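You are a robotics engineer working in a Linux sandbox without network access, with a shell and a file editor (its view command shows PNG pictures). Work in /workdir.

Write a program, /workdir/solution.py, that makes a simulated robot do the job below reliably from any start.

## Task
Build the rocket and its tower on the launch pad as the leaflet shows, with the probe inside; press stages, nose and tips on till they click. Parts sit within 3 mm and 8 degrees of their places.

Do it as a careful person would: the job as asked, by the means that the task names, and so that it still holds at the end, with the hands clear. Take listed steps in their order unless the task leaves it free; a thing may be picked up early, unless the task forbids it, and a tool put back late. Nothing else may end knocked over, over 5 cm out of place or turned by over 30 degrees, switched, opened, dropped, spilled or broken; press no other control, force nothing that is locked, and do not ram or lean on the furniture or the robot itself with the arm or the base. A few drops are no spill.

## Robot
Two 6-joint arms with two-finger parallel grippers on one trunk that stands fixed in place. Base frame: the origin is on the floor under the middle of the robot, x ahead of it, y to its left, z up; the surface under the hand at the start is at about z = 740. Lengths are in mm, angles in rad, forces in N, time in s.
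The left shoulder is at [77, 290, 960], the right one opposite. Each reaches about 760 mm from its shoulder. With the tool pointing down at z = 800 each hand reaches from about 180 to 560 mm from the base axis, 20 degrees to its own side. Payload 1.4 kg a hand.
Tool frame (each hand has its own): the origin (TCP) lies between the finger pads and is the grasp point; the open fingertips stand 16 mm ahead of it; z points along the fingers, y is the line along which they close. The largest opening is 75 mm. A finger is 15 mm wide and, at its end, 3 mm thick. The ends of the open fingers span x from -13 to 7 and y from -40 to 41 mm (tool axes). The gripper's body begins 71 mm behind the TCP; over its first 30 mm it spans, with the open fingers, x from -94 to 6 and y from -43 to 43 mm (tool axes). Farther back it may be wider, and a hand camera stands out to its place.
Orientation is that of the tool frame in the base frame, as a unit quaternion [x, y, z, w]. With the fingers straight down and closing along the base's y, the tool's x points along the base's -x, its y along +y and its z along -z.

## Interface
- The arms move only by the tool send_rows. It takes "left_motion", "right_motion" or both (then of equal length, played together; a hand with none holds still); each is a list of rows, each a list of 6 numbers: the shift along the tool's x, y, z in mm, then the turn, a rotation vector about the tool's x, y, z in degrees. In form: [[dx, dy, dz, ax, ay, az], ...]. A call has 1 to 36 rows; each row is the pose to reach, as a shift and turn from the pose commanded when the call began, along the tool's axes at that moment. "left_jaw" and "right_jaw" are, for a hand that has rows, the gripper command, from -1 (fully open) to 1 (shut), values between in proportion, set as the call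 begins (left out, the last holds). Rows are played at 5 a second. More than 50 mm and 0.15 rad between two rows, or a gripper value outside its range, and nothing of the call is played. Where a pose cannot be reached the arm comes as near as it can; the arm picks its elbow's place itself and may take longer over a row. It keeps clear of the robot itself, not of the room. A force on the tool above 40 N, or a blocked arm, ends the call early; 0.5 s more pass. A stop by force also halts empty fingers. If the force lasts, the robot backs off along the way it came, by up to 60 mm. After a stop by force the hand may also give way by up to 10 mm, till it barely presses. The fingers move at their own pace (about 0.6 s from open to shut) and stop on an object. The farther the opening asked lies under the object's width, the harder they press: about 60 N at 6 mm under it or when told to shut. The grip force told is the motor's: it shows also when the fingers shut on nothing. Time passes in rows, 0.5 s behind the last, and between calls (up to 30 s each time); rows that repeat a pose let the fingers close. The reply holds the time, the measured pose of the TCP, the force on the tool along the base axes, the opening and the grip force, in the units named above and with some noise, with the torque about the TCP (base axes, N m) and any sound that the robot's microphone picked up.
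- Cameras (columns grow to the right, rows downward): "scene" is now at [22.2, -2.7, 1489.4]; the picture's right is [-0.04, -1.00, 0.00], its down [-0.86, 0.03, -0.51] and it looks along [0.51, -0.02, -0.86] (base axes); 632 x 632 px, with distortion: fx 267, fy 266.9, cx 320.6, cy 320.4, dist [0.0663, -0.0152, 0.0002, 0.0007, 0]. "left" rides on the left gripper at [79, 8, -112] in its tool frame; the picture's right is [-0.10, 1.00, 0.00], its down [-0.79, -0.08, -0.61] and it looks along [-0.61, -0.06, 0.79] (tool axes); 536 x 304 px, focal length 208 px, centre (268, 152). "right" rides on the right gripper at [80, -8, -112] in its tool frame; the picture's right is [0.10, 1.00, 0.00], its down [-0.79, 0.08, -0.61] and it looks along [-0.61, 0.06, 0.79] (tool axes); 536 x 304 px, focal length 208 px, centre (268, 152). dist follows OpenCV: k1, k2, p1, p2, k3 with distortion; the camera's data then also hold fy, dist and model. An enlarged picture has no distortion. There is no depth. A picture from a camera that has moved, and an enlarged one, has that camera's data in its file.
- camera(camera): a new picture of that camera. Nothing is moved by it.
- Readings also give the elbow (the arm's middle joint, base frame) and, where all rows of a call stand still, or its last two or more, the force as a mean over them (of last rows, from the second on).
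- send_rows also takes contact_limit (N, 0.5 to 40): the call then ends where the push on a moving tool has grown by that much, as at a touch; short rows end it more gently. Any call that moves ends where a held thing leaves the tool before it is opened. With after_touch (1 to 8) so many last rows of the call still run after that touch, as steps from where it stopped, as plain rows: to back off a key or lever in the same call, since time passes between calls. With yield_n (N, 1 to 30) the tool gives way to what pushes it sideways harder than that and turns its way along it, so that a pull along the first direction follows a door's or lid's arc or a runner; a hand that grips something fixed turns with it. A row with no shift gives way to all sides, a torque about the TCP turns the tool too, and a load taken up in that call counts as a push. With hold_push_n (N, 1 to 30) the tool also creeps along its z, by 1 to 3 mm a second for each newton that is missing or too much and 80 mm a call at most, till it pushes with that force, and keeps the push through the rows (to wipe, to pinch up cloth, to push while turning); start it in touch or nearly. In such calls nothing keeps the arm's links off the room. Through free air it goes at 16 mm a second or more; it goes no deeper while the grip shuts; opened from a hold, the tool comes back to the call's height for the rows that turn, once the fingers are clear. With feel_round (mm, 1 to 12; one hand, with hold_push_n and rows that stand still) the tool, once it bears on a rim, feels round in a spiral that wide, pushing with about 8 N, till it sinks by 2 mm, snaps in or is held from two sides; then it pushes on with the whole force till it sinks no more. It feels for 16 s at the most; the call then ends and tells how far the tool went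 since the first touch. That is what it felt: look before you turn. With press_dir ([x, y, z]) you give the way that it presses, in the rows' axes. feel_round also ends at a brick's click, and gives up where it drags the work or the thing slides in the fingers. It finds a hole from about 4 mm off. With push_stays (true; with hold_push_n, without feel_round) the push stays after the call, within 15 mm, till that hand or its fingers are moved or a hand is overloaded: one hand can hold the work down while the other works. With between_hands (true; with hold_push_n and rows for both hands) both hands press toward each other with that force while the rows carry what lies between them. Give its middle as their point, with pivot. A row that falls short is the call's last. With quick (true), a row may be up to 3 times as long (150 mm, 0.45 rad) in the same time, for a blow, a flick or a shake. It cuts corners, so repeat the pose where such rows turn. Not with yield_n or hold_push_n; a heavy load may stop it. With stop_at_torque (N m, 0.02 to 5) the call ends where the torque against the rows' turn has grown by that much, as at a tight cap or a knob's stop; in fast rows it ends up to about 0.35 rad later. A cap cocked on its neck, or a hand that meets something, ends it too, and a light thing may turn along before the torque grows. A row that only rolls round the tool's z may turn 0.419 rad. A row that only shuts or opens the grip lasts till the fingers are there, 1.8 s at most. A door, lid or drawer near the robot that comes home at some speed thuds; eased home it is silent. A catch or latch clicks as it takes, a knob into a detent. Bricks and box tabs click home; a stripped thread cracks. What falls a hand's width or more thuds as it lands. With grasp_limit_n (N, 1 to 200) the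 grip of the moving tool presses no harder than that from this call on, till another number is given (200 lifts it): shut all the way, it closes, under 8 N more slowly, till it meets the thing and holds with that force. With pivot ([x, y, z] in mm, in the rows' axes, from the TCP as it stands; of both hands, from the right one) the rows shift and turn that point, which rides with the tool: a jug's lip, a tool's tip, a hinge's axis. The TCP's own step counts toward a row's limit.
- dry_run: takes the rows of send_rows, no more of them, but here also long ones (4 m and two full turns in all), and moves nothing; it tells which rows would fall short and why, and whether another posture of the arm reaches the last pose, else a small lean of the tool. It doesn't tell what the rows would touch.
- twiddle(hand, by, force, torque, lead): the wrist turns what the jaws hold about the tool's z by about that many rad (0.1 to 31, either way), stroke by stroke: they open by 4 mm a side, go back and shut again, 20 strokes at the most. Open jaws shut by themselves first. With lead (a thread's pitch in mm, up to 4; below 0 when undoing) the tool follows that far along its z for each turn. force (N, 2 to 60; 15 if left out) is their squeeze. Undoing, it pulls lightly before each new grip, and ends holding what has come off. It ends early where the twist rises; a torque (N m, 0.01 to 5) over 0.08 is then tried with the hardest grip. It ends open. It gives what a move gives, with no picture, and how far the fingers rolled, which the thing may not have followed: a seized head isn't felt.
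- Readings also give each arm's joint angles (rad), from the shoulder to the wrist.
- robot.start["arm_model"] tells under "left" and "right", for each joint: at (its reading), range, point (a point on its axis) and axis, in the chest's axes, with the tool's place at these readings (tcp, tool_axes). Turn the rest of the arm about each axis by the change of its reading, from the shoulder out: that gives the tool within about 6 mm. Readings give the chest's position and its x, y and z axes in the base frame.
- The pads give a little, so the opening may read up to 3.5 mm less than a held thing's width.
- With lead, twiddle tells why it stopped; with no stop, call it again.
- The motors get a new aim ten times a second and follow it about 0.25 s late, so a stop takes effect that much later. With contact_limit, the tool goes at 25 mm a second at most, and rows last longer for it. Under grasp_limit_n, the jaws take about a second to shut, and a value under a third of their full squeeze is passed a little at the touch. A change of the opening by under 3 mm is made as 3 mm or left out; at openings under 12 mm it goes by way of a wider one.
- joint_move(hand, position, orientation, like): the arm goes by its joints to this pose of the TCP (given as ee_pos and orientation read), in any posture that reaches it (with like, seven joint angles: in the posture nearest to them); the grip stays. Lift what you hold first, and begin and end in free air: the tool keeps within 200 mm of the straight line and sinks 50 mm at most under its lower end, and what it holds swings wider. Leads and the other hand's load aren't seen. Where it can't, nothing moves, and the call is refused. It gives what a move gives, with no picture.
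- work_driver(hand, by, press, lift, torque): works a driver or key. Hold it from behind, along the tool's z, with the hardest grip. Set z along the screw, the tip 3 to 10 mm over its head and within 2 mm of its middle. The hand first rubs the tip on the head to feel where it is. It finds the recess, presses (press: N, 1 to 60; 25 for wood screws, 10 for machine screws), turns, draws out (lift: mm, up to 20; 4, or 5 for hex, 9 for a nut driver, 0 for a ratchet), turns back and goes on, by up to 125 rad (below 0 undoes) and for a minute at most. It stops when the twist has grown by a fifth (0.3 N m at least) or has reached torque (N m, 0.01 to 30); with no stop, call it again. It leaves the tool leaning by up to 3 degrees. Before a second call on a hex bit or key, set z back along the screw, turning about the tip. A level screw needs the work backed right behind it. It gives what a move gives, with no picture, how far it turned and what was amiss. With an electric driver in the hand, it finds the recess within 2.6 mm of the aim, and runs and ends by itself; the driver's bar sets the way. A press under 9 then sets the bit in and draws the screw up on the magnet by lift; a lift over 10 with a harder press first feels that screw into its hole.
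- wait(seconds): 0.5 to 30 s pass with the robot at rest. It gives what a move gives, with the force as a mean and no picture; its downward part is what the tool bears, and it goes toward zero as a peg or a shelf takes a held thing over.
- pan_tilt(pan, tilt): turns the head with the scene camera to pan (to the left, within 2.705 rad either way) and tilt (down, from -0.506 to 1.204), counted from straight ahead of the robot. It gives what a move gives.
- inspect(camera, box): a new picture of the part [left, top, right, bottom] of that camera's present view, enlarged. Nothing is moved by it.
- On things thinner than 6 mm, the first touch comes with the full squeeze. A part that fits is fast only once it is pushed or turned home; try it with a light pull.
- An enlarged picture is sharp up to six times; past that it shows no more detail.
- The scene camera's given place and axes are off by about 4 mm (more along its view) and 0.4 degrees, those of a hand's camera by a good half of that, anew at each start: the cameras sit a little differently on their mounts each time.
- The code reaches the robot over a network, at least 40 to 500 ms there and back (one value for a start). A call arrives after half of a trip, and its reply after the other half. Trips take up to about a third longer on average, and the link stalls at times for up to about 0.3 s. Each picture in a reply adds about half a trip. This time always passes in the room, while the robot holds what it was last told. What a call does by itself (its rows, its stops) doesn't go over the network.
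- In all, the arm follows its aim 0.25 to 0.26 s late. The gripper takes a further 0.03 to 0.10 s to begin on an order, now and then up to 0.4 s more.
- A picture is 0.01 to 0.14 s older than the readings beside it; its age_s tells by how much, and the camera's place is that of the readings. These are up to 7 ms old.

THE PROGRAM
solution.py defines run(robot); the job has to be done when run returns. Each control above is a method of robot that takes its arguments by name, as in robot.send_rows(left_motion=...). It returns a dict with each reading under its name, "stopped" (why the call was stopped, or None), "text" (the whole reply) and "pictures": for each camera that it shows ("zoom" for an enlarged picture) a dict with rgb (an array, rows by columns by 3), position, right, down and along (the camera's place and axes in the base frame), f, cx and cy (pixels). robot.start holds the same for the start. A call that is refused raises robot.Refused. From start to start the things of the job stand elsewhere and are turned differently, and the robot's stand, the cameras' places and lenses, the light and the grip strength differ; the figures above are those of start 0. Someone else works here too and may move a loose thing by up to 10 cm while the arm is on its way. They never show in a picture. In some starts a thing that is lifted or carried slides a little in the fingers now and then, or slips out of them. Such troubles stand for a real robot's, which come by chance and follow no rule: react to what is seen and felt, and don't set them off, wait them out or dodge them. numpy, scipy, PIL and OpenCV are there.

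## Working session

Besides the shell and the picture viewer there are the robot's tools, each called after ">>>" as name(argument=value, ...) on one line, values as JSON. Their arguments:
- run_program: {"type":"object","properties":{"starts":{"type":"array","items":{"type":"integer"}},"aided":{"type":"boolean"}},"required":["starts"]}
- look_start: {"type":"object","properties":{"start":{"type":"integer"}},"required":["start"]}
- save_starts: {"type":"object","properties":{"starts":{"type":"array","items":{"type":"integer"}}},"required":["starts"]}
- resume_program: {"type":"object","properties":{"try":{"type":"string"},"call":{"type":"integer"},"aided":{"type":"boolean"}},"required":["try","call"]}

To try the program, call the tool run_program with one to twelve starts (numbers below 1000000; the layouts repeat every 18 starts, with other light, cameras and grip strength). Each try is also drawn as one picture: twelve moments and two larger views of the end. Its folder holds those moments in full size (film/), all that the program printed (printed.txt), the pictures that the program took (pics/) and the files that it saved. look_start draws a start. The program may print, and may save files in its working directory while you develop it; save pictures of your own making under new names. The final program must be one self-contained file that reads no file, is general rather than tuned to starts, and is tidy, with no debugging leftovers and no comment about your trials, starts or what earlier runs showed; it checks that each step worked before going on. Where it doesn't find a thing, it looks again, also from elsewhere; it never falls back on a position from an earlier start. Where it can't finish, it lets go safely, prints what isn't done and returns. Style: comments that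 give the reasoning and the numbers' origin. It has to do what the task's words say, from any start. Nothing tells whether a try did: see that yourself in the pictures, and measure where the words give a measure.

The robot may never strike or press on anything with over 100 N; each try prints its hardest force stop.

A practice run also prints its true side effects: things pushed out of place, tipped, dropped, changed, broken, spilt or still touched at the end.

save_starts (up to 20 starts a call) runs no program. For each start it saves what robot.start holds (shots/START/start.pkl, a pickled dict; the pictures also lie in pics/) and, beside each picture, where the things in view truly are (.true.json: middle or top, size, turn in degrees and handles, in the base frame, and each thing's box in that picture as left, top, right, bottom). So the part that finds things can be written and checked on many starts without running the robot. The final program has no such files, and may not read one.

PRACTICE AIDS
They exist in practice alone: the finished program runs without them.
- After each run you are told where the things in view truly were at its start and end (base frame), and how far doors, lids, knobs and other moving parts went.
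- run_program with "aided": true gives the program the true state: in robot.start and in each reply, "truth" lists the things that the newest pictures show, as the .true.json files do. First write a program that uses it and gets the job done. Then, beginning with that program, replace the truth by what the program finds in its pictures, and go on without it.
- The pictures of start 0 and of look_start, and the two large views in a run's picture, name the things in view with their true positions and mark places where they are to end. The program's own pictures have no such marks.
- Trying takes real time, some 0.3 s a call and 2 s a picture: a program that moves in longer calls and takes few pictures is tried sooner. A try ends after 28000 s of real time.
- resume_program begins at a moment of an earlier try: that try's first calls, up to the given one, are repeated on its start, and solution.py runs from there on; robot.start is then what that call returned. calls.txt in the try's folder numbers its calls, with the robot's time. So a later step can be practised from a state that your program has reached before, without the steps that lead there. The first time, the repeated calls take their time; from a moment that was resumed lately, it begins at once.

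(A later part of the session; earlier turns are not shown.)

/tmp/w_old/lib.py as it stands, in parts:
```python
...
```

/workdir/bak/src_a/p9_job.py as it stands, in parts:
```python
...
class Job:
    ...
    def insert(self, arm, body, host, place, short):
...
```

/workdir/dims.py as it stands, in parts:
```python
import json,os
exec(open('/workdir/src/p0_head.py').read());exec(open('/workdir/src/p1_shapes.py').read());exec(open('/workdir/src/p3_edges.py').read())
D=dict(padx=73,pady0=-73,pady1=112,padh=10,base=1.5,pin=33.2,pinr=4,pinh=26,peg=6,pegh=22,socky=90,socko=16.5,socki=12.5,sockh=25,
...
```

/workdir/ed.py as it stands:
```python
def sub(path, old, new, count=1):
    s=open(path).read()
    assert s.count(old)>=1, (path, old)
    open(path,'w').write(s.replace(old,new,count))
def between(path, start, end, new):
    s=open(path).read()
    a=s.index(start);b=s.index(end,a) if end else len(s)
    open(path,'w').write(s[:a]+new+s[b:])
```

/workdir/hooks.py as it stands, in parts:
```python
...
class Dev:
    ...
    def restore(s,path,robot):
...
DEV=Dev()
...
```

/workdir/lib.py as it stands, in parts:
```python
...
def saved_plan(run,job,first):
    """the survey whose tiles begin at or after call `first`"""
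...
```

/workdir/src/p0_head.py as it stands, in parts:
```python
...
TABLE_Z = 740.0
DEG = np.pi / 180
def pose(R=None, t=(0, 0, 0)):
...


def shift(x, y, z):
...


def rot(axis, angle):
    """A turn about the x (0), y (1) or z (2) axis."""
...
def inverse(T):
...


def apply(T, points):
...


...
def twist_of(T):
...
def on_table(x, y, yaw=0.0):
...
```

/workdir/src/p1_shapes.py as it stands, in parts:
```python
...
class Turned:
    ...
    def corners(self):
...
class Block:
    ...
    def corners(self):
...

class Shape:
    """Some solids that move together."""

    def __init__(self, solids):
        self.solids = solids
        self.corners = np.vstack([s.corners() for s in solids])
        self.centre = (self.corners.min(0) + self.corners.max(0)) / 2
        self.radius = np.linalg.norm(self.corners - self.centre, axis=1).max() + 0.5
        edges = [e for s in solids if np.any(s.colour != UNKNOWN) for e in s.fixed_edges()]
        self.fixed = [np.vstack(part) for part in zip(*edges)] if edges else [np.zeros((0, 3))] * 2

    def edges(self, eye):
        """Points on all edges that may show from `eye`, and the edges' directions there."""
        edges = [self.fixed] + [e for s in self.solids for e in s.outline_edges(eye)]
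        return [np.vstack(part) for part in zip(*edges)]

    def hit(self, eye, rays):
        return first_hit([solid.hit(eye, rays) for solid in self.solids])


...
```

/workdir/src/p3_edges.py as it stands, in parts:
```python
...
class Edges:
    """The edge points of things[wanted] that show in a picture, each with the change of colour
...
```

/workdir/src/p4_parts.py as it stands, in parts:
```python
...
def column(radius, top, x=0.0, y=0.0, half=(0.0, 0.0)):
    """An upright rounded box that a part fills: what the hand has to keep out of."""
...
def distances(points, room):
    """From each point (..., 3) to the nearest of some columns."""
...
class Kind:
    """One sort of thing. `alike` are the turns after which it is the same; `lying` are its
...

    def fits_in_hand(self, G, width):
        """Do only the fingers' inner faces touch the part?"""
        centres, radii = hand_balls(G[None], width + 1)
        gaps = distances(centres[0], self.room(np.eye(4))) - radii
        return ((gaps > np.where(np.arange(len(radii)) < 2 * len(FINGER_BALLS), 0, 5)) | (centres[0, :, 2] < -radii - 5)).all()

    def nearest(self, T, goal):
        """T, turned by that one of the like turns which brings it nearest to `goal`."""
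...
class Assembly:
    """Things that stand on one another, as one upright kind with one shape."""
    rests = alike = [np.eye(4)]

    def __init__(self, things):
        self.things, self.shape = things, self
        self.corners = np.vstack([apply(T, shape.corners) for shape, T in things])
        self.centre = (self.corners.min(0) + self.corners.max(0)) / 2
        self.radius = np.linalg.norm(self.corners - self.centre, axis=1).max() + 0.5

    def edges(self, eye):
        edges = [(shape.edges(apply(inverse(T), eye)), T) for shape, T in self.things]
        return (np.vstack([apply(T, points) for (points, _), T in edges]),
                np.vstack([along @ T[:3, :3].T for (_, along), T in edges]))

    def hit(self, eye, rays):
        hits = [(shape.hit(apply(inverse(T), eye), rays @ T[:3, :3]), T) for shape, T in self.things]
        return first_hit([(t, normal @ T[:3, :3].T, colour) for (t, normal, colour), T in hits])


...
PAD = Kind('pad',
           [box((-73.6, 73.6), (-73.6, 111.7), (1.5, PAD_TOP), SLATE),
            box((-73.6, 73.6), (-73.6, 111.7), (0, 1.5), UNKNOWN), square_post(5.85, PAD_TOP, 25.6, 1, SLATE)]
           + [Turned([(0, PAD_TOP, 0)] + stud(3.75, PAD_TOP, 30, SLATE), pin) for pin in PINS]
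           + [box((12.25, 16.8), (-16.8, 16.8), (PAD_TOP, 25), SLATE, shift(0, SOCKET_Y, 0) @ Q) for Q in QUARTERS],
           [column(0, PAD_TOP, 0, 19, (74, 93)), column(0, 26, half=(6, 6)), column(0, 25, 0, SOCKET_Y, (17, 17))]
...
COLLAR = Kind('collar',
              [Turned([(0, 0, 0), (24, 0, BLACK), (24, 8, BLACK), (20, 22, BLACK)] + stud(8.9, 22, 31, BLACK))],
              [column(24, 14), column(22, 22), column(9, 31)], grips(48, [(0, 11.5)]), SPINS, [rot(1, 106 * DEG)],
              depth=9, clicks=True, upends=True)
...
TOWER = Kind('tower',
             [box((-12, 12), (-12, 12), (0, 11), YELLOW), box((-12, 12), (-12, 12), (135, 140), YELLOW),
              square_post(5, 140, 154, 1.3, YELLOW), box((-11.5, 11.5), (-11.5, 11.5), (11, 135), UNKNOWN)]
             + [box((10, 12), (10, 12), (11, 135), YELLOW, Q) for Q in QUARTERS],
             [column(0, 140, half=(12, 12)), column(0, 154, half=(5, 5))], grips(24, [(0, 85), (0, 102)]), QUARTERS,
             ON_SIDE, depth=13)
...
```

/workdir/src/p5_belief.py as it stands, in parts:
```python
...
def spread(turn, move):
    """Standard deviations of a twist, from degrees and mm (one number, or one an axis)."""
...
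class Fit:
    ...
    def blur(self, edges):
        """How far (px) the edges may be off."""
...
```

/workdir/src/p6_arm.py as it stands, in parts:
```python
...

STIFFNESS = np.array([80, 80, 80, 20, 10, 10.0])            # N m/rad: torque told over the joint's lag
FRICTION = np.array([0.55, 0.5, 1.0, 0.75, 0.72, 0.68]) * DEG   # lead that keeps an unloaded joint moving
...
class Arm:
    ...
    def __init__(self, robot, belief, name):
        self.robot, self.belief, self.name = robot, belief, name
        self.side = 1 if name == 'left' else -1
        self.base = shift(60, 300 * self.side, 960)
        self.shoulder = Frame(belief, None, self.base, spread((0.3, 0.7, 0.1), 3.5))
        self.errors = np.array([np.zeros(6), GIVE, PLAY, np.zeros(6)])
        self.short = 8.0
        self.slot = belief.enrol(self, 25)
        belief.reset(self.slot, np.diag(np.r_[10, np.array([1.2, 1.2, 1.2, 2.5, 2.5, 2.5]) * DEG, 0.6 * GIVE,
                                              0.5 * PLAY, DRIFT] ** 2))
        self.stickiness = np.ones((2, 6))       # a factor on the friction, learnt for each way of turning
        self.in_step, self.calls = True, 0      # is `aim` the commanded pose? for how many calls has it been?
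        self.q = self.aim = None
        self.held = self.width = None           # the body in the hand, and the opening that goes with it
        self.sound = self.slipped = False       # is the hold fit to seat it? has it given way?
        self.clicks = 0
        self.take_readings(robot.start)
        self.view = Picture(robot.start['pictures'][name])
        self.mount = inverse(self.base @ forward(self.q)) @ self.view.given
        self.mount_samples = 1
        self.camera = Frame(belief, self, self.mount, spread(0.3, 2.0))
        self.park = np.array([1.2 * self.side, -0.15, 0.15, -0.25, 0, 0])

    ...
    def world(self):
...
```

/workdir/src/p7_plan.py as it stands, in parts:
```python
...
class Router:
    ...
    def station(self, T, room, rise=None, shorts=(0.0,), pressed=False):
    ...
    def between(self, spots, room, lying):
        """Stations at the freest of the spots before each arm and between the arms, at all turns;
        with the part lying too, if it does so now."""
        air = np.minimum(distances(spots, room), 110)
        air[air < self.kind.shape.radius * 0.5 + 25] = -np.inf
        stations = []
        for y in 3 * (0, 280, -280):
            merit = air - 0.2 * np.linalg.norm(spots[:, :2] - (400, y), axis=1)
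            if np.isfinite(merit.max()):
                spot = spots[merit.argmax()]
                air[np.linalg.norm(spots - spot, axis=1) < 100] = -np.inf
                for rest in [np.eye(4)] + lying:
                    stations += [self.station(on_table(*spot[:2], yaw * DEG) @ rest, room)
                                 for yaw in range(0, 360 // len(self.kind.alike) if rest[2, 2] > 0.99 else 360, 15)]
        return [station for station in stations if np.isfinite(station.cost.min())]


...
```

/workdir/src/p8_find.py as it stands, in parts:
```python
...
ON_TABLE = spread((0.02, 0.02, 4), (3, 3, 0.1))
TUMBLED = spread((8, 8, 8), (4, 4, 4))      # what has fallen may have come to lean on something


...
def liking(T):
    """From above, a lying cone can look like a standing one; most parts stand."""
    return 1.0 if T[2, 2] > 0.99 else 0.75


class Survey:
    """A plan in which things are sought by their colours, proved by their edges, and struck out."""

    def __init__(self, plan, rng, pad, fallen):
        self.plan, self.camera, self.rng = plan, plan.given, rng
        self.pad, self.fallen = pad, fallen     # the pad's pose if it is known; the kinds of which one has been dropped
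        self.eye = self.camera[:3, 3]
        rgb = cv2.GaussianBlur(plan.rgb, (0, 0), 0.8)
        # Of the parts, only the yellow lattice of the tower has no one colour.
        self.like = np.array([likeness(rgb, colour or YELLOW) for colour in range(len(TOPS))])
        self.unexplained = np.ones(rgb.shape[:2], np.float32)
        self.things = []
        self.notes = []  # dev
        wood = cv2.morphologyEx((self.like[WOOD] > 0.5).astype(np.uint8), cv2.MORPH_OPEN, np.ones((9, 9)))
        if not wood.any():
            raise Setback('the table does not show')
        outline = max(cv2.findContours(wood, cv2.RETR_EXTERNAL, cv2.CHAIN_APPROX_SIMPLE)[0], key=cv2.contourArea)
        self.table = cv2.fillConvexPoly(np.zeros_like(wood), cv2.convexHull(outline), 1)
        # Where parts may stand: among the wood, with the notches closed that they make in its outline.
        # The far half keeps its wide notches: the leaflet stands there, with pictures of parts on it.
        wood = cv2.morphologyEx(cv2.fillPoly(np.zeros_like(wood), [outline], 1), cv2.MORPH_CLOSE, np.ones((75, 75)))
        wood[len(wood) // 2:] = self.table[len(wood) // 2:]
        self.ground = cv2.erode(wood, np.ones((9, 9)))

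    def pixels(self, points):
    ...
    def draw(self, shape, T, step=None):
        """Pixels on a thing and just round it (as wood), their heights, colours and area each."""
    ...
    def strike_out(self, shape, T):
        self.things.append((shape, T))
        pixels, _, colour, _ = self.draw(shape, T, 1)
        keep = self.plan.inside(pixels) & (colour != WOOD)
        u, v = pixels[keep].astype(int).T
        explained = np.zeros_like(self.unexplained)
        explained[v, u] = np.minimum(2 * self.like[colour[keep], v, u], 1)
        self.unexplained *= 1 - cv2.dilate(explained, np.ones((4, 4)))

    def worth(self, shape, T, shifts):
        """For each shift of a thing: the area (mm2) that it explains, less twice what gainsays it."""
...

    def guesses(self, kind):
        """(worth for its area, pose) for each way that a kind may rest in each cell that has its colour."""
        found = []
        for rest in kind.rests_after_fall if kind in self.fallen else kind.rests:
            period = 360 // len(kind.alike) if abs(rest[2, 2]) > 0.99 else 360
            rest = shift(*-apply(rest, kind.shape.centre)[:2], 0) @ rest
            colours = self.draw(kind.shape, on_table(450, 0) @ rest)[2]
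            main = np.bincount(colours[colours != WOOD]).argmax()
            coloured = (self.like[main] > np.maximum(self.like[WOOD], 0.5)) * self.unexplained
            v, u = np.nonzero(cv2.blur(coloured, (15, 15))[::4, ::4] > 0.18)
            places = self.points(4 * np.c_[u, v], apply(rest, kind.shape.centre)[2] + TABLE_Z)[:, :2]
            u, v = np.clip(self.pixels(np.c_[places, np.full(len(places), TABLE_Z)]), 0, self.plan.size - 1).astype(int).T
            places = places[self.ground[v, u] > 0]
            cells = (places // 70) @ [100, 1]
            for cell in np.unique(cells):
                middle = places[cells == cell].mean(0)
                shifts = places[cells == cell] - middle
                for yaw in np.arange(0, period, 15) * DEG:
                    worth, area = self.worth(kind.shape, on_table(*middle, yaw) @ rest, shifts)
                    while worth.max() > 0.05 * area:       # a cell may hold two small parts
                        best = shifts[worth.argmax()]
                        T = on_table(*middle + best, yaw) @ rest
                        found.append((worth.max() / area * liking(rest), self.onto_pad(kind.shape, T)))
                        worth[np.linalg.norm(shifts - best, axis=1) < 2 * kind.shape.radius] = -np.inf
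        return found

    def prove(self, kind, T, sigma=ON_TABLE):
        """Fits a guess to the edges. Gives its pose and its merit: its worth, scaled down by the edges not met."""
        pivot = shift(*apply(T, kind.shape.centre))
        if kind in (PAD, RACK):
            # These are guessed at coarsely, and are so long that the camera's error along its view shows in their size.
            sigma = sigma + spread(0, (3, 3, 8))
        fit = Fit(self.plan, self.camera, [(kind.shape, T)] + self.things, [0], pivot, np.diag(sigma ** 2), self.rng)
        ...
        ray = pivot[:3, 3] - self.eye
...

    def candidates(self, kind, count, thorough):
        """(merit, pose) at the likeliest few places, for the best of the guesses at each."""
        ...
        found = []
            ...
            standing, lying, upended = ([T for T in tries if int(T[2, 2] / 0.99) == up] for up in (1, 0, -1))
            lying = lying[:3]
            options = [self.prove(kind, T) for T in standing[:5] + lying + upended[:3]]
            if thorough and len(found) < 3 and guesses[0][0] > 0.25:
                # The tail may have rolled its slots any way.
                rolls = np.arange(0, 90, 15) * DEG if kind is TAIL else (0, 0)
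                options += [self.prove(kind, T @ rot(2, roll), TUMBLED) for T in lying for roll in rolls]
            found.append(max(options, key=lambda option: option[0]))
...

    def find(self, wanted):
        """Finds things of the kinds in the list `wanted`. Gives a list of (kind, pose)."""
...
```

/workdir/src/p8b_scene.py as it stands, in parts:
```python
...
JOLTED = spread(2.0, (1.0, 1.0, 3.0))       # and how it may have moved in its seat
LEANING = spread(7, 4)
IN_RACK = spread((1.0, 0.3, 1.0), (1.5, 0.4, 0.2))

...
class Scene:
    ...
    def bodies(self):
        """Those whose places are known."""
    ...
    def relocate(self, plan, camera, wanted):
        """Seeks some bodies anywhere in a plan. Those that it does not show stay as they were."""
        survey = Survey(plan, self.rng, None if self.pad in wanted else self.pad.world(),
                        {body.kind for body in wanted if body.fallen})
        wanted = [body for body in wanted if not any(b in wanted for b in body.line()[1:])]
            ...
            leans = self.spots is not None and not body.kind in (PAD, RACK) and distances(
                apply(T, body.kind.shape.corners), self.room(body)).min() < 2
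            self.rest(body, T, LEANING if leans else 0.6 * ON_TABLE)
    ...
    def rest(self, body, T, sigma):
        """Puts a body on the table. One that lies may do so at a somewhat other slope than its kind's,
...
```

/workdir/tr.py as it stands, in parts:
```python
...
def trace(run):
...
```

View /workdir/tmp/m.png

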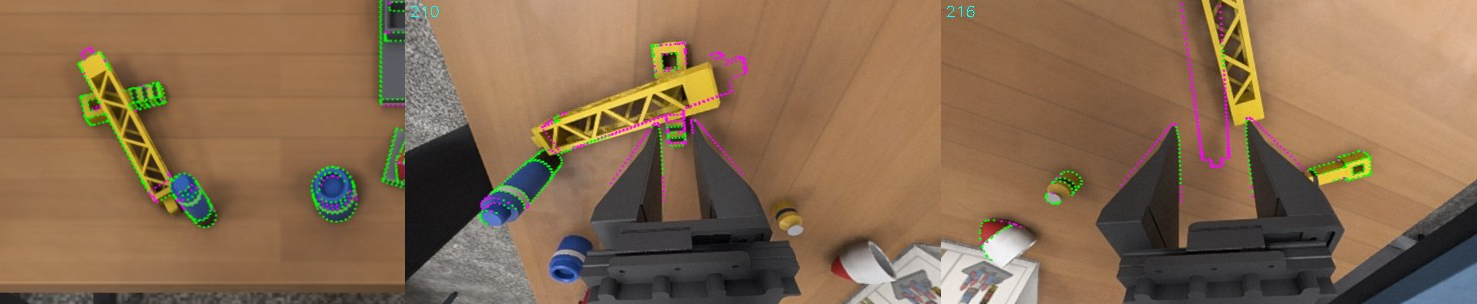

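```bash
cd /workdir; sed -n 141,168p src/p1_shapes.py; cat > tmp/e.py <<'E'
from ed import *
sub('src/p8_find.py', """class Survey:
    \"\"\"A plan in which things are sought by their colours, proved by their edges, and struck out.\"\"\"

    def __init__(self, plan, rng, pad, fallen):
        self.plan, self.camera, self.rng = plan, plan.given, rng
        self.pad, self.fallen = pad, fallen     # the pad's pose if it is known; the kinds of which one has been dropped
""", """def come_to_rest(skin, turns, places, room):
    \"\"\"Lowers a part, given by points round its middle, at some turns and places (x, y) onto the table and the
    columns, and tips it over what it touches till it lies lowest. Gives its turns and its middle's heights.\"\"\"
    corner = places.min(0) - np.linalg.norm(skin, axis=1).max() - 1
    x, y = (np.arange(a, 2 * b - a + 2) for a, b in zip(corner, (places.min(0) + places.max(0)) / 2))
    grid = np.stack(np.meshgrid(x, y, [0], indexing='ij'), -1)[:, :, 0]
    floor = np.max([np.where(distances(grid, c[None]) == 0, c[6], TABLE_Z) for c in room], axis=0)
    best, lowest, each = turns.copy(), np.full(len(turns), np.inf), np.arange(len(turns))
    for step in 7 * DEG * 0.88 ** np.arange(24):
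        points = skin @ turns.transpose(0, 2, 1)
        u, v = np.moveaxis((points[..., :2] + (places - corner)[:, None] + 0.5).astype(int), -1, 0)
        needs = floor[u, v] - points[..., 2]
        touch = needs.argmax(1)
        lower = needs[each, touch] < lowest
        best[lower], lowest[lower] = turns[lower], needs[each, touch][lower]
        axes = np.cross(points[each, touch], (0, 0, 1))
        turns = Rotation.from_rotvec(step * axes / (np.linalg.norm(axes, axis=1, keepdims=True) + 1e-9)).as_matrix() @ turns
    return best, lowest


class Survey:
    \"\"\"A plan in which things are sought by their colours, proved by their edges, and struck out.
    `pad` is the pad's pose if that is known, `room` are the columns of all that is known, and
    `fallen` the kinds of which one has been dropped.\"\"\"

    def __init__(self, plan, rng, pad, room, fallen):
        self.plan, self.camera, self.rng = plan, plan.given, rng
        self.pad, self.room, self.fallen = pad, room, fallen
""")
sub('src/p8_find.py', """        self.ground = cv2.erode(wood, np.ones((9, 9)))
""", """        self.ground = cv2.erode(wood & self.table, np.ones((9, 9)))
""")
sub('src/p8_find.py', """        explained[v, u] = np.minimum(2 * self.like[colour[keep], v, u], 1)
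""", """        explained[v, u] = np.minimum(2 * self.like[colour[keep], v, u], 1)
        if COLLAR in self.fallen:       # it is hardly darker than the pad
            explained[v, u] *= 1 - (colour[keep] == SLATE) * self.like[BLACK, v, u] ** 4
""")
sub('src/p8_find.py', """    def guesses(self, kind):
""", """    def coloured(self, shape, T):
        \"\"\"How well each pixel passes for the main colour of a thing, and for nothing that is known.\"\"\"
        colours = self.draw(shape, T)[2]
        main = np.bincount(colours[colours != WOOD]).argmax()
        return (self.like[main] > np.maximum(self.like[WOOD], 0.5)) * self.unexplained

    def guesses(self, kind):
""")
sub('src/p8_find.py', """            colours = self.draw(kind.shape, on_table(450, 0) @ rest)[2]
            main = np.bincount(colours[colours != WOOD]).argmax()
            coloured = (self.like[main] > np.maximum(self.like[WOOD], 0.5)) * self.unexplained
            v, u = np.nonzero(cv2.blur(coloured, (15, 15))[::4, ::4] > 0.18)
""", """            v, u = np.nonzero(cv2.blur(self.coloured(kind.shape, on_table(450, 0) @ rest), (15, 15))[::4, ::4] > 0.18)
""")
sub('src/p8_find.py', """            places = places[self.ground[v, u] > 0]
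""", """            places = places[(self.ground[v, u] > 0) & (np.linalg.norm(np.abs(places) - SHOULDER[:2], axis=1) < FARTHEST)]
""")
sub('src/p8_find.py', """    def prove(self, kind, T, sigma=ON_TABLE):
""", """    def tumbles(self, kind, T):
        \"\"\"The likeliest poses near a guess for a part that has come to rest on something else, or against it.\"\"\"
        shape, centre = kind.shape, apply(T, kind.shape.centre)
        room = self.room[[distances(centre * [1, 1, 0], c[None]) < shape.radius + 15 for c in self.room]]
        if not len(room):
            return []
        middle = shape.skin.mean(0)
        turns = [(rot(2, yaw * DEG) @ rest)[:3, :3] for rest in kind.rests_after_fall
                 for yaw in range(0, 360 // len(kind.alike) if abs(rest[2, 2]) > 0.99 else 360, 15)]
        # What is raised by 10 mm seems to lie so much farther from the camera.
        centre = centre + 10 * (centre - self.eye) / (centre - self.eye)[2]
        shifts = np.array(list(itertools.product(range(-12, 13, 4), repeat=2)))
        start, shifts = np.repeat(turns, len(shifts), 0), np.tile(shifts, (len(turns), 1))
        places = centre[:2] + (start @ (middle - shape.centre))[:, :2] + shifts
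        turns, heights = come_to_rest(shape.skin - middle, start, places, room)
        points = (shape.skin - middle) @ turns.transpose(0, 2, 1) + np.c_[places, heights][:, None]
        u, v = np.moveaxis(np.clip(self.pixels(points[:, ::3]) + 0.5, 0, self.plan.size - 1).astype(int), -1, 0)
        covered = self.coloured(shape, T)[v, u].mean(1) * (points[..., 2].min(1) < TABLE_Z + 32)
        poses = [pose(turns[k], (*places[k], heights[k])) @ shift(*-middle) for k in np.argsort(-covered)[:400] if covered[k]]
        found = []
        for T in sorted(poses, key=lambda T: -self.worth(shape, T, np.zeros((1, 2)))[0][0]):
            if len(found) < 6 and all(np.trace((inverse(other) @ kind.nearest(T, other))[:3, :3]) < 2.9 for other in found):
                found.append(T)     # 18 degrees or more from the others
        return found

    def prove(self, kind, T, sigma=ON_TABLE):
""")
sub('src/p8_find.py', """            lying = lying[:3]
            options = [self.prove(kind, T) for T in standing[:5] + lying + upended[:3]]
""", """            lying = lying[:6 if kind in self.fallen else 3]
            options = [self.prove(kind, T) for T in standing[:5] + lying + upended[:3]]
            if kind in self.fallen and len(found) < 3:
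                options += [self.prove(kind, T, LEANING) for T in self.tumbles(kind, tries[0])]
""")
sub('src/p8_find.py', "for T in lying for roll in rolls]", "for T in lying[:3] for roll in rolls]")
sub('src/p8_find.py', """TUMBLED = spread((8, 8, 8), (4, 4, 4))      # what has fallen may have come to lean on something
""", """LEANING = spread(7, 4)      # what has fallen may have come to lean on something
FARTHEST = 760.0            # mm from a shoulder, at which a part is still worth finding
""")
sub('src/p8_find.py', "TUMBLED", "LEANING")
sub('src/p8b_scene.py', "LEANING = spread(7, 4)\n", "")
sub('src/p8b_scene.py', """self.pad.world(),
                        {body""", """self.pad.world(), self.room(*wanted),
                        {body""")
sub('src/p8b_scene.py', """                apply(T, body.kind.shape.corners), self.room(body)).min() < 2""", """                apply(T, body.kind.shape.skin), self.room(body)).min() < 4""")
sub('src/p6_arm.py', "self.base = shift(60, 300 * self.side, 960)", "self.base = shift(*SHOULDER * (1, self.side, 1))")
sub('src/p6_arm.py', "STIFFNESS = np.array(", "SHOULDER = np.array([60, 300, 960.0])       # where the left arm's first two axes meet\nSTIFFNESS = np.array(")
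sub('src/p1_shapes.py', """        self.radius = np.linalg.norm(self.corners - self.centre, axis=1).max() + 0.5
""", """        self.radius = np.linalg.norm(self.corners - self.centre, axis=1).max() + 0.5
        self.skin = hull_points(self.corners, 240)
""")
sub('src/p1_shapes.py', """class Shape:
""", """def hull_points(corners, count):
    \"\"\"Points spread evenly over the convex hull of some corners.\"\"\"
    rng, faces = np.random.default_rng(0), corners[ConvexHull(corners).simplices]
    areas = np.linalg.norm(np.cross(faces[:, 1] - faces[:, 0], faces[:, 2] - faces[:, 0]), axis=1)
    chosen = np.searchsorted(np.cumsum(areas), (np.arange(count) + 0.5) / count * areas.sum())
    return (rng.dirichlet(np.full(3, 0.6), count)[..., None] * faces[chosen]).sum(1)


class Shape:
""")
E
PYTHONPATH=. python3 tmp/e.py; grep -n "def room" -A2 src/p8b_scene.py; cat > tmp/t91.py <<'P'
import sys;sys.path.insert(0,'/workdir')
from lib import *
def show(job,plan,b,name='tmp/m.png'):
    E=Edges(plan,job.head.world()@plan.turn,[(b.kind.shape,b.world())],[0]);c=E.pixel.mean(0).astype(int)
    lo=np.maximum(c-60,0);im=cv2.resize(plan.rgb[lo[1]:lo[1]+120,lo[0]:lo[0]+120].clip(0,255).astype('u1'),None,fx=3,fy=3,interpolation=cv2.INTER_CUBIC)
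    for p in E.pixel: cv2.circle(im,tuple(((p-lo+.5)*3).astype(int).tolist()),1,(0,255,0),-1)
    return im
if __name__=='__main__':
  job=DEV.restore('runs/049_start119/ck/643.pkl',None)
  plan=saved_plan('049_start119',job,678)
  b=[b for b in job.stock if b.kind is COLLAR][0];b.lost=True
  t=time.time();job.relocate(plan,job.head,[b]);print(time.time()-t,apply(b.world(),b.kind.shape.centre),b.world()[:3,2],b.last)
  a=show(job,plan,b)
  job=DEV.restore('runs/046_start0/ck/709.pkl',None)
  plan=saved_plan('046_start0',job,700)
  b=[b for b in job.stock if b.kind is TOWER][0];b.lost=True
  t=time.time();job.relocate(plan,job.head,[b]);print(time.time()-t,apply(b.world(),b.kind.shape.centre),b.world()[:3,2],b.last)
  Image.fromarray(np.hstack([a,show(job,plan,b)])).save('tmp/m.png')
P
OMP_NUM_THREADS=1 python3 tmp/t91.py
```

```text
class Shape:
    """Some solids that move together."""

    def __init__(self, solids):
        self.solids = solids
        self.corners = np.vstack([s.corners() for s in solids])
        self.centre = (self.corners.min(0) + self.corners.max(0)) / 2
        self.radius = np.linalg.norm(self.corners - self.centre, axis=1).max() + 0.5
        edges = [e for s in solids if np.any(s.colour != UNKNOWN) for e in s.fixed_edges()]
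        self.fixed = [np.vstack(part) for part in zip(*edges)] if edges else [np.zeros((0, 3))] * 2

    def edges(self, eye):
        """Points on all edges that may show from `eye`, and the edges' directions there."""
        edges = [self.fixed] + [e for s in self.solids for e in s.outline_edges(eye)]
        return [np.vstack(part) for part in zip(*edges)]

    def hit(self, eye, rays):
        return first_hit([solid.hit(eye, rays) for solid in self.solids])


def first_hit(hits):
    best, normal, colour = hits[0]
    for t, n, c in hits[1:]:
        nearer = t < best
        best[nearer], normal[nearer], colour[nearer] = t[nearer], n[nearer], c[nearer]
    return best, normal, colour


34:    def room(self, *without):
35-        return np.vstack([b.kind.room(b.world()) for b in self.bodies() if b not in without] + [self.clutter])
36-
  found collar [483.12  74.61 777.16] -0.45 was -
4.044912576675415 [492.39  84.96 770.1 ] [ 0.6   0.66 -0.46] (47, np.float64(0.784087399568134), np.float64(0.16547041914532085))
  found tower [457.16 313.35 768.89] -0.03 was -
5.38788628578186 [389.65 276.52 766.23] [-0.88 -0.47 -0.08] (124, np.float64(0.9053149140667524), np.float64(0.47842405898363016))
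```

```bash
cd /workdir; cat tr.py | head -20; cat > tmp/t92.py <<'P'
import sys;sys.path.insert(0,'/workdir')
from lib import *
from tr import trace
for run,n0,nm in (('049_start119',640,'collar'),('046_start0',705,'launch tower')):
  for n,name,k,r,e in trace(run):
    if (n>=n0 or run[2]=='9') and r.get('truth'):
        t=[t for t in r['truth'] if nm in t['name']]
        if t: last=t[0]
        if t and run[2]=='6': break
  print(last)
job=DEV.restore('runs/049_start119/ck/643.pkl',None)
plan=saved_plan('049_start119',job,678)
b=[b for b in job.stock if b.kind is COLLAR][0];b.lost=True
s=Survey(plan,job.rng,job.pad.world(),job.room(),{COLLAR})
for x in job.bodies(): s.strike_out(x.kind.shape,x.world())
g=sorted(s.guesses(COLLAR),key=lambda g:-g[0])
for w,T in g[:3]: print(round(w,2),apply(T,COLLAR.shape.centre),round(T[2,2],2),s.prove(COLLAR,T)[0],np.array(s.last))
for T in s.tumbles(COLLAR,g[0][1]):
    m,T2=s.prove(COLLAR,T,LEANING);print(apply(T,COLLAR.shape.centre),T[:3,2],round(m),apply(T2,COLLAR.shape.centre),T2[:3,2],np.array(s.last))
P
OMP_NUM_THREADS=1 python3 tmp/t92.py
```

```text
import pickle,numpy as np
def trace(run):
    f=open(f'runs/{run}/trace.pkl','rb');out=[]
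    while True:
        try: out.append(pickle.load(f))
        except Exception: return out
def joints(r,name):
    a=r[name+'_joint angles'];s=1 if name=='left' else -1
    return np.array([-s*a[0],a[1],a[3]-np.pi/2,a[4]-np.pi/2,s*(a[5]-np.pi/2),s*a[6]])
if __name__=='__main__':
    import sys
    np.set_printoptions(precision=2,suppress=True,linewidth=200,formatter={'float':lambda x:'%6.2f'%x})
    D=np.pi/180
    for n,name,k,r,e in trace(sys.argv[1]):
        if e and int(sys.argv[2])<=n<=int(sys.argv[3]):
            arm,q0,aim0,path=e;q=joints(r,arm)
            print(n,arm[0],len(path),'want',(path[-1]-q0)/D,'lead',(path[max(-2,-len(path))]-path[-1])/D,'err',(q-path[-1])/D)
{'name': 'tapered collar', 'centre': [492.0, 93.0, 764.0], 'size': [48.0, 48.0, 31.0], 'yaw': -88.0, 'tilt': 26, 'foot_top_z': [736.0, 793.0]}
{'name': 'launch tower', 'centre': [395.0, 279.0, 760.0], 'size': [24.0, 24.0, 154.0], 'yaw': 118.0, 'tilt': 97, 'foot_top_z': [738.0, 782.0]}
0.87 [499.56  80.37 767.8 ] 1.0 495.2842461069953 [0.84 0.5 ]
0.66 [492.17  83.57 773.32] -0.28 512.8441863476669 [0.87 0.59]
0.66 [496.    79.75 773.32] -0.28 391.6197791512104 [0.83 0.52]
[497.13  78.69 772.31] [ 0.97 -0.07 -0.25] 332 [493.82  79.54 772.68] [ 0.97 -0.07 -0.23] [0.87 0.46]
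[487.63  82.18 767.96] [-0.01  0.65 -0.76] 332 [487.63  84.55 767.87] [-0.02  0.64 -0.77] [0.86 0.47]
[497.11  79.24 767.88] [0. 0. 1.] 0 [492.96  81.01 770.22] [-0.1  -0.02  0.99] [0.78 0.28]
[493.88  82.27 770.33] [ 0.59  0.69 -0.42] 1126 [492.48  84.8  770.2 ] [ 0.57  0.68 -0.46] [0.89 0.84]
[488.25  78.93 768.24] [-0.36 -0.06 -0.93] 376 [481.8   78.11 768.05] [-0.26 -0.09 -0.96] [0.74 0.55]
[497.33  82.41 771.75] [ 0.86  0.36 -0.35] 430 [494.22  82.62 771.74] [ 0.85  0.39 -0.36] [0.87 0.52]
```

View /workdir/tmp/m.png

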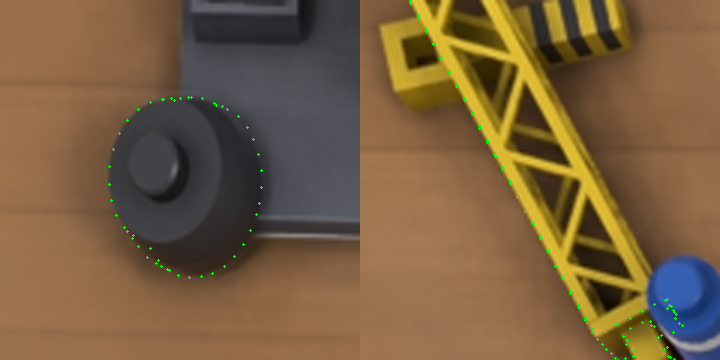

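```bash
cd /workdir; sed -n 55,162p src/p3_edges.py
```

```text
            k = near[first]
            depth[k], which[k], colour[k], upward[k] = t[first], i, c[first], normal[first] @ T[2, :3]
    return depth, which, colour, WALLS[colour] + (TOPS - WALLS)[colour] * upward[:, None]


def summit(s, values, k):
    """For each row of values over s: where the parabola through those round the k-th has its top."""
    a, b, c = (values[np.arange(len(k)), k + j] for j in (-1, 0, 1))
    return s[k] + (s[1] - s[0]) * np.clip(0.5 * (a - c) / (a - 2 * b + c - 1e-9), -0.5, 0.5)


class Edges:
    """The edge points of things[wanted] that show in a picture, each with the change of colour
    that is expected across it. Rays cast just to both sides of a point tell both."""

    def __init__(self, picture, camera, things, wanted, spacing=3.0):
        eye, to_camera = camera[:3, 3], inverse(camera)
        found = [(np.zeros((0, 3)),) * 2 + (np.zeros(0, int),) * 2]
        for i in wanted:
            shape, T = things[i]
            centre = apply(to_camera @ T, shape.centre)
            reach = 2 * picture.f * shape.radius / max(centre[2] - shape.radius, 1)
            if centre[2] > -shape.radius and picture.inside(picture.pixels(centre), -reach):
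                points, along = shape.edges(apply(inverse(T), eye))
                every = int(spacing * np.linalg.norm(centre) / picture.f / EDGE_STEP) + 1
                index = np.arange(0, len(points), every)
                found.append((points[index], along[index], np.full(len(index), i), index))
        self.picture = picture
        self.points, self.along, self.owner, self.index = (np.concatenate(part) for part in zip(*found))
        self.place(camera, [T for _, T in things])
        self.keep((self.seen[:, 2] > 25) & picture.inside(self.pixel, 2))

        distance = np.linalg.norm(self.seen, axis=1)
        aside = np.maximum(1.2, 0.3 * picture.f / distance)[:, None] * self.normal
        rays = picture.rays(np.vstack([self.pixel - aside, self.pixel + aside])) @ camera[:3, :3].T
        depth, which, colour, rgb = (a.reshape(2, len(distance), *a.shape[1:]) for a in cast(things, eye, rays))
        slack = 1.0 + 7.0 * distance / picture.f + 0.02 * distance
        own = (which == self.owner) & (np.abs(depth - distance) < slack)
        # Either side may be lit more or less than expected, so a change of hue counts more than one of brightness.
        values, vectors = np.linalg.eigh(np.eye(3) + np.einsum('kni,knj->nij', rgb, rgb) / 85 ** 2)
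        self.whiten = vectors / np.sqrt(values)[:, None]
        self.contrast = np.einsum('nc,ncd->nd', rgb[1] - rgb[0], self.whiten)
        # How surely each would show: a crease between faces of one colour is lost in the hand's shadow.
        self.clear = np.minimum(np.linalg.norm(self.contrast, axis=1), 50) * np.where(colour[0] == colour[1], 0.25, 1)
        self.outward = own[0] * 1.0 - own[1]
        self.keep(own.any(0) & (depth > distance - slack).all(0) & (colour > GLINT).all(0)
                  & (np.linalg.norm(rgb[1] - rgb[0], axis=1) > 20))

    def keep(self, mask):
        for name, value in list(vars(self).items()):
            if isinstance(value, np.ndarray):
                setattr(self, name, value[mask])

    def place(self, camera, poses):
        """Projects the points for these poses of the camera and the things."""
        T = (inverse(camera) @ np.array(poses))[self.owner]
        self.seen = np.einsum('nij,nj->ni', T[:, :3, :3], self.points) + T[:, :3, 3]
        ahead = self.seen + 0.1 * np.einsum('nij,nj->ni', T[:, :3, :3], self.along)
        self.pixel = self.picture.pixels(self.seen)
        self.normal = unit(self.picture.pixels(ahead) - self.pixel)[:, ::-1] * [-1, 1]

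    def jacobian(self):
        """Pixels across the edge for a twist of its thing, taken in the camera's frame."""
        n, p = self.normal, self.seen
        g = np.c_[n, -(n * p[:, :2]).sum(1) / p[:, 2]] * self.picture.f / p[:, 2:]
        return np.c_[np.cross(p, g), g]

    def strength(self, change):
        """How much (n, m, 3) changes of colour look like the expected ones, from 0 to 1."""
        size = np.linalg.norm(self.contrast, axis=1)[:, None]
        along = np.maximum(np.einsum('nmc,nc->nm', change, self.contrast) / size, 0)
        alike = along / (np.linalg.norm(change, axis=2) + 0.5)
        return along * alike ** 2 / (along + 0.25 * size + 2)

    def changes(self, reach):
        """Offsets across each edge to `reach` px and a step more, and the changes of colour (n, m, 3) there."""
        step = 0.5 if reach <= 4 else 1.0 if reach <= 10 else 2.0
        s = np.arange(-int(reach / step) - 3, int(reach / step) + 4) * step
        line = self.pixel[:, None] + s[:, None] * self.normal[:, None]
        tangent = max(1.0, step) * (self.normal[:, ::-1] * [1, -1])[:, None]
        colour = sum(self.picture.sample(line + k * tangent, max(0.6, step * 0.7)) for k in (-1, 0, 1)) / 3
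        return s[2:-2], (colour[:, 4:] - colour[:, :-4]) @ self.whiten * self.picture.inside(line[:, 2:-2], 1)[..., None]

    def match(self, reach):
        """Gives the offset to the likeliest step of colour across each edge, and that step's strength."""
        s, change = self.changes(reach)
        steep = np.einsum('nmc,nc->nm', change, self.contrast)
        peak = (steep[:, 1:-1] >= steep[:, :-2]) & (steep[:, 1:-1] > steep[:, 2:])
        strength = self.strength(change)[:, 1:-1] * peak
        k = (strength * np.exp(-0.5 * (s[1:-1] / reach) ** 2)).argmax(1)
        offset, strength = summit(s, steep, k + 1), strength[np.arange(len(k)), k]
        if not self.picture.any_colour:
            return offset, strength
        # Gloss, or the leaflet or the floor behind a part, give other colours: there the steepest step counts a little.
        s, change = self.changes(4)
        steep = np.linalg.norm(change, axis=2)
        other = summit(s, steep, steep[:, 1:-1].argmax(1) + 1)
        use = (strength < 0.2) & (steep.max(1) > 5) & (np.abs(other) < min(reach, 3))
        return np.where(use, other, offset), np.where(use, 0.2, strength)

    def score(self, pixels, width):
        """Mean strength of the edges when they are put at (n, m, 2) pixels, for each of the m."""
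        aside = width * self.normal[:, None]
        blur = max(0.6, round(0.6 * width, 1))
        change = self.picture.sample(pixels + aside, blur) - self.picture.sample(pixels - aside, blur)
        return (self.strength(change @ self.whiten) * self.picture.inside(pixels)).mean(0)
```

```bash
cd /workdir; cat > tmp/e.py <<'E'
from ed import *
sub('src/p8_find.py', "if len(found) < 6 and all(", "if len(found) < 14 and all(")
E
PYTHONPATH=. python3 tmp/e.py; cat >> tmp/t92.py <<'P'
for tilt in (15,26):
  for az in (120,150):
    T=shift(497,86,764)@rot(2,az*DEG)@rot(1,tilt*DEG)@shift(*-COLLAR.shape.centre)
    m,T2=s.prove(COLLAR,T,LEANING);print('true?',T[:3,2],round(m),apply(T2,COLLAR.shape.centre),T2[:3,2],np.array(s.last))
print(job.pad.world()[:3,3])
P
OMP_NUM_THREADS=1 python3 tmp/t92.py | tail -19
```

```text
[497.13  78.69 772.31] [ 0.97 -0.07 -0.25] 332 [493.82  79.54 772.68] [ 0.97 -0.07 -0.23] [0.87 0.46]
[487.63  82.18 767.96] [-0.01  0.65 -0.76] 332 [487.63  84.55 767.87] [-0.02  0.64 -0.77] [0.86 0.47]
[497.11  79.24 767.88] [0. 0. 1.] 0 [492.96  81.01 770.22] [-0.1  -0.02  0.99] [0.78 0.28]
[493.88  82.27 770.33] [ 0.59  0.69 -0.42] 1126 [492.48  84.8  770.2 ] [ 0.57  0.68 -0.46] [0.89 0.84]
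[488.25  78.93 768.24] [-0.36 -0.06 -0.93] 376 [481.8   78.11 768.05] [-0.26 -0.09 -0.96] [0.74 0.55]
[497.33  82.41 771.75] [ 0.86  0.36 -0.35] 430 [494.22  82.62 771.74] [ 0.85  0.39 -0.36] [0.87 0.52]
[487.93  76.09 768.49] [-0.14 -0.53 -0.84] 469 [485.35  74.58 768.58] [-0.13 -0.48 -0.87] [0.81 0.58]
[493.93  82.69 772.55] [ 0.78  0.61 -0.13] 593 [494.79  85.38 772.91] [ 0.79  0.61 -0.09] [0.84 0.65]
[487.59  78.44 768.13] [-0.37  0.34 -0.87] 365 [485.12  81.63 768.15] [-0.35  0.31 -0.89] [0.88 0.5 ]
[491.92  79.03 768.77] [ 0.7  -0.05 -0.71] 803 [493.31  79.04 768.55] [ 0.68 -0.05 -0.73] [0.86 0.72]
[490.6   86.65 769.77] [ 0.24  0.87 -0.44] 666 [489.55  87.82 769.8 ] [ 0.26  0.87 -0.41] [0.8  0.71]
[486.6   74.98 766.64] [ 0.36 -0.06 -0.93] 762 [488.98  77.79 766.59] [ 0.33 -0.08 -0.94] [0.87 0.7 ]
[493.38  75.03 773.39] [ 0.86 -0.5  -0.05] 301 [494.88  75.95 772.97] [ 0.85 -0.52 -0.1 ] [0.85 0.47]
[493.59  79.24 774.01] [0.95 0.27 0.17] 298 [495.32  82.78 773.74] [0.95 0.27 0.15] [0.84 0.48]
true? [-0.13  0.22  0.97] 1118 [494.8   84.74 766.8 ] [-0.25  0.33  0.91] [0.88 0.85]
true? [-0.22  0.13  0.97] 1082 [495.32  85.12 766.47] [-0.28  0.3   0.91] [0.87 0.85]
true? [-0.22  0.38  0.9 ] 1133 [496.49  85.04 764.07] [-0.26  0.36  0.9 ] [0.88 0.86]
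true? [-0.38  0.22  0.9 ] 977 [497.15  85.7  763.56] [-0.3   0.31  0.9 ] [0.87 0.81]
[562.22 -29.48 740.08]
```

```bash
cd /workdir; cat > tmp/e.py <<'E'
from ed import *
between('src/p8_find.py', "    def tumbles(self, kind, T):", "    def prove(self", '''    def tumbles(self, kind, T, rest):
        """The likeliest poses near a guess T for a part that was about to come to a `rest`, and met something."""
        shape, centre = kind.shape, apply(T, kind.shape.centre)
        room = self.room[[distances(centre * [1, 1, 0], column[None]) < shape.radius + 15 for column in self.room]]
        if not len(room):
            return []
        middle = shape.skin.mean(0)
        turns = np.array([(rot(2, yaw) @ rest)[:3, :3] for yaw in kind.yaws(rest)])
        shifts = np.array(list(itertools.product(range(-12, 13, 4), repeat=2)))
        turns, shifts = np.repeat(turns, len(shifts), 0), np.tile(shifts, (len(turns), 1))
        ray = centre - self.eye
        places = (centre + 5 * ray / ray[2] + turns @ (middle - shape.centre))[:, :2] + shifts   # it lies a little higher
        turns, heights = come_to_rest(shape.skin - middle, turns, places, room)
        points = (shape.skin - middle) @ turns.transpose(0, 2, 1) + np.c_[places, heights][:, None]
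        u, v = np.moveaxis(np.clip(self.pixels(points[:, ::3]) + 0.5, 0, self.plan.size - 1).astype(int), -1, 0)
        covered = self.coloured(shape, T)[v, u].mean(1) * (points[..., 2].min(1) < TABLE_Z + 32)
        poses = [pose(turns[k], (*places[k], heights[k])) @ shift(*-middle) for k in np.argsort(-covered)[:150] if covered[k]]
        found = []
        for T in sorted(poses, key=lambda T: -self.worth(shape, T, np.zeros((1, 2)))[0][0]):
            turned = [np.linalg.norm(twist_of(inverse(other) @ kind.nearest(T, other))[:3]) for other in found]
            if len(found) < 4 and min(turned, default=np.inf) > 15 * DEG:
                found.append(T)
        return found

''')
sub('src/p8_find.py', "options += [self.prove(kind, T, LEANING) for T in self.tumbles(kind, tries[0])]",
 "options += [self.prove(kind, T, LEANING) for rest in kind.rests_after_fall\n                            for T in self.tumbles(kind, tries[0], rest)]")
sub('src/p8_find.py', "            period = 360 // len(kind.alike) if abs(rest[2, 2]) > 0.99 else 360\n", "")
sub('src/p8_find.py', "for yaw in np.arange(0, period, 15) * DEG:", "for yaw in kind.yaws(rest):")
sub('src/p8_find.py', "    return 1.0 if T[2, 2] > 0.99 else 0.75", "    return 1.0 if T[2, 2] > 0.99 else 0.85 if T[2, 2] > 0.8 else 0.75")
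sub('src/p4_parts.py', """    rests = alike = [np.eye(4)]
""", """    rests, alike, yaws = [np.eye(4)], [np.eye(4)], Kind.yaws
""")
sub('src/p4_parts.py', """    def fits_in_hand(self""", """    def yaws(self, rest):
        \"\"\"The turns on the table, 15 degrees apart, that differ for one way to rest.\"\"\"
        return np.arange(0, 360 // len(self.alike) if abs(rest[2, 2]) > 0.99 else 360, 15) * DEG

    def fits_in_hand(self""")
sub('src/p7_plan.py', """                for rest in [np.eye(4)] + lying:
                    stations += [self.station(on_table(*spot[:2], yaw * DEG) @ rest, room)
                                 for yaw in range(0, 360 // len(self.kind.alike) if rest[2, 2] > 0.99 else 360, 15)]
""", """                stations += [self.station(on_table(*spot[:2], yaw) @ rest, room)
                             for rest in [np.eye(4)] + lying for yaw in self.kind.yaws(rest)]
""")
E
PYTHONPATH=. python3 tmp/e.py; OMP_NUM_THREADS=1 python3 tmp/t91.py
```

```text
  found collar [483.28  80.31 778.73] -0.7 was -
4.344586610794067 [494.17  78.21 767.76] [ 0.7  -0.16 -0.7 ] (52, np.float64(0.6953326936830914), np.float64(0.24656712967095115))
  found tower [461.11 315.66 766.16] -0.1 was -
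5.397047758102417 [393.59 279.47 758.53] [-0.88 -0.47 -0.1 ] (125, np.float64(0.9063521219204285), np.float64(0.05232543434790272))
```

```bash
cd /workdir; cat > tmp/t92.py <<'P'
import sys;sys.path.insert(0,'/workdir')
from lib import *
job=DEV.restore('runs/049_start119/ck/643.pkl',None)
plan=saved_plan('049_start119',job,678)
b=[b for b in job.stock if b.kind is COLLAR][0];b.lost=True
s=Survey(plan,job.rng,job.pad.world(),job.room(),{COLLAR})
for x in job.bodies(): s.strike_out(x.kind.shape,x.world())
g=sorted(s.guesses(COLLAR),key=lambda g:-g[0])
for rest in COLLAR.rests_after_fall:
 for T in s.tumbles(COLLAR,g[0][1],rest):
    m,T2=s.prove(COLLAR,T,LEANING);print(apply(T,COLLAR.shape.centre),T[:3,2],round(m),apply(T2,COLLAR.shape.centre),T2[:3,2],np.array(s.last))
sh=COLLAR.shape;mid=sh.skin.mean(0);print(mid)
pl=np.array([(x,y) for x in (489,493,497) for y in (80,84,88,92)],float)
R,h=come_to_rest(sh.skin-mid,np.repeat(np.eye(3)[None],len(pl),0),pl,job.room())
print(np.c_[pl,h,R[:,:,2]]);print(PAD.room(job.pad.world())[0])
P
OMP_NUM_THREADS=1 python3 tmp/t92.py
```

```text
[496.33  79.81 767.88] [0. 0. 1.] 0 [491.67  82.51 771.25] [-0.13  0.07  0.99] [0.78 0.38]
[490.72  80.15 767.68] [-0.36  0.08  0.93] 818 [492.79  84.2  768.57] [-0.39  0.14  0.91] [0.83 0.71]
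[500.18  89.78 765.44] [-0.04  0.46  0.89] 1357 [495.17  85.12 765.93] [-0.24  0.42  0.87] [0.88 0.88]
[496.6   79.2  772.28] [ 0.87  0.4  -0.3 ] 526 [493.38  82.12 772.3 ] [ 0.87  0.38 -0.32] [0.84 0.59]
[486.47  82.22 768.12] [-0.08  0.54 -0.84] 0 [485.08  84.1  768.16] [-0.09  0.52 -0.85] [0.79 0.45]
[496.51  75.71 773.03] [ 0.95 -0.26 -0.17] 0 [494.12  77.27 773.15] [ 0.95 -0.28 -0.16] [0.89 0.41]
[493.15  82.95 770.29] [ 0.59  0.72 -0.38] 636 [492.45  85.06 770.24] [ 0.58  0.71 -0.4 ] [0.87 0.64]
[492.8   75.33 768.01] [ 0.11 -0.11 -0.99] 837 [487.43  78.11 768.05] [ 0.08 -0.13 -0.99] [0.88 0.72]
[491.29  75.46 768.38] [ 0.74 -0.09 -0.67] 1041 [494.13  78.08 768.09] [ 0.72 -0.12 -0.68] [0.88 0.82]
[491.07  72.46 768.95] [ 0.67  0.17 -0.72] 725 [493.    79.97 768.68] [ 0.66  0.07 -0.75] [0.86 0.68]
[496.03  81.53 767.49] [-0.07 -0.53 -0.84] 0 [488.21  77.93 767.61] [-0.01 -0.5  -0.87] [0.81 0.34]
[-0.8  -0.19 11.15]
[[489.    80.   762.4   -0.57   0.13   0.81]
 [489.    84.   761.27  -0.21   0.17   0.96]
 [489.    88.   759.69  -0.25   0.33   0.91]
 [489.    92.   759.54  -0.32   0.3    0.9 ]
 [493.    80.   763.52   0.     0.     1.  ]
 [493.    84.   762.94  -0.09   0.6    0.79]
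 [493.    88.   761.37  -0.12   0.5    0.86]
 [493.    92.   759.77  -0.18   0.37   0.91]
 [497.    80.   763.52   0.     0.     1.  ]
 [497.    84.   762.92  -0.05   0.23   0.97]
 [497.    88.   761.37  -0.1    0.5    0.86]
 [497.    92.   759.77  -0.18   0.37   0.91]]
[562.7  -10.48  -0.02  74.    93.     0.   752.38]
```

```bash
cd /workdir; cat > tmp/t92.py <<'P'
import sys;sys.path.insert(0,'/workdir')
from lib import *
job=DEV.restore('runs/049_start119/ck/643.pkl',None)
plan=saved_plan('049_start119',job,678)
b=[b for b in job.stock if b.kind is COLLAR][0];b.lost=True
for seed in range(5):
  s=Survey(plan,np.random.default_rng(seed),job.pad.world(),job.room(),{COLLAR})
  for x in job.bodies(): s.strike_out(x.kind.shape,x.world())
  c=s.candidates(COLLAR,5,False)
  print([(round(m),apply(T,COLLAR.shape.centre).round(),T[:3,2]) for m,T in c if m])
  print([(T[:3,2]) for k,T in s.find([COLLAR])])
P
OMP_NUM_THREADS=1 python3 tmp/t92.py
```

```text
[(1104, array([494.,  78., 768.]), array([ 0.71, -0.13, -0.69]))]
[array([-0.4 ,  0.15,  0.91])]
[(1252, array([494.,  84., 768.]), array([-0.36,  0.14,  0.92]))]
[array([-0.24,  0.37,  0.9 ])]
[(1073, array([494.,  78., 768.]), array([ 0.7 , -0.14, -0.7 ]))]
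[array([-0.32,  0.23,  0.92])]
[(1283, array([494.,  84., 768.]), array([-0.37,  0.13,  0.92]))]
[array([-0.3 ,  0.25,  0.92])]
[(1276, array([493.,  84., 769.]), array([-0.35,  0.2 ,  0.91]))]
[array([-0.4 ,  0.15,  0.91])]
```

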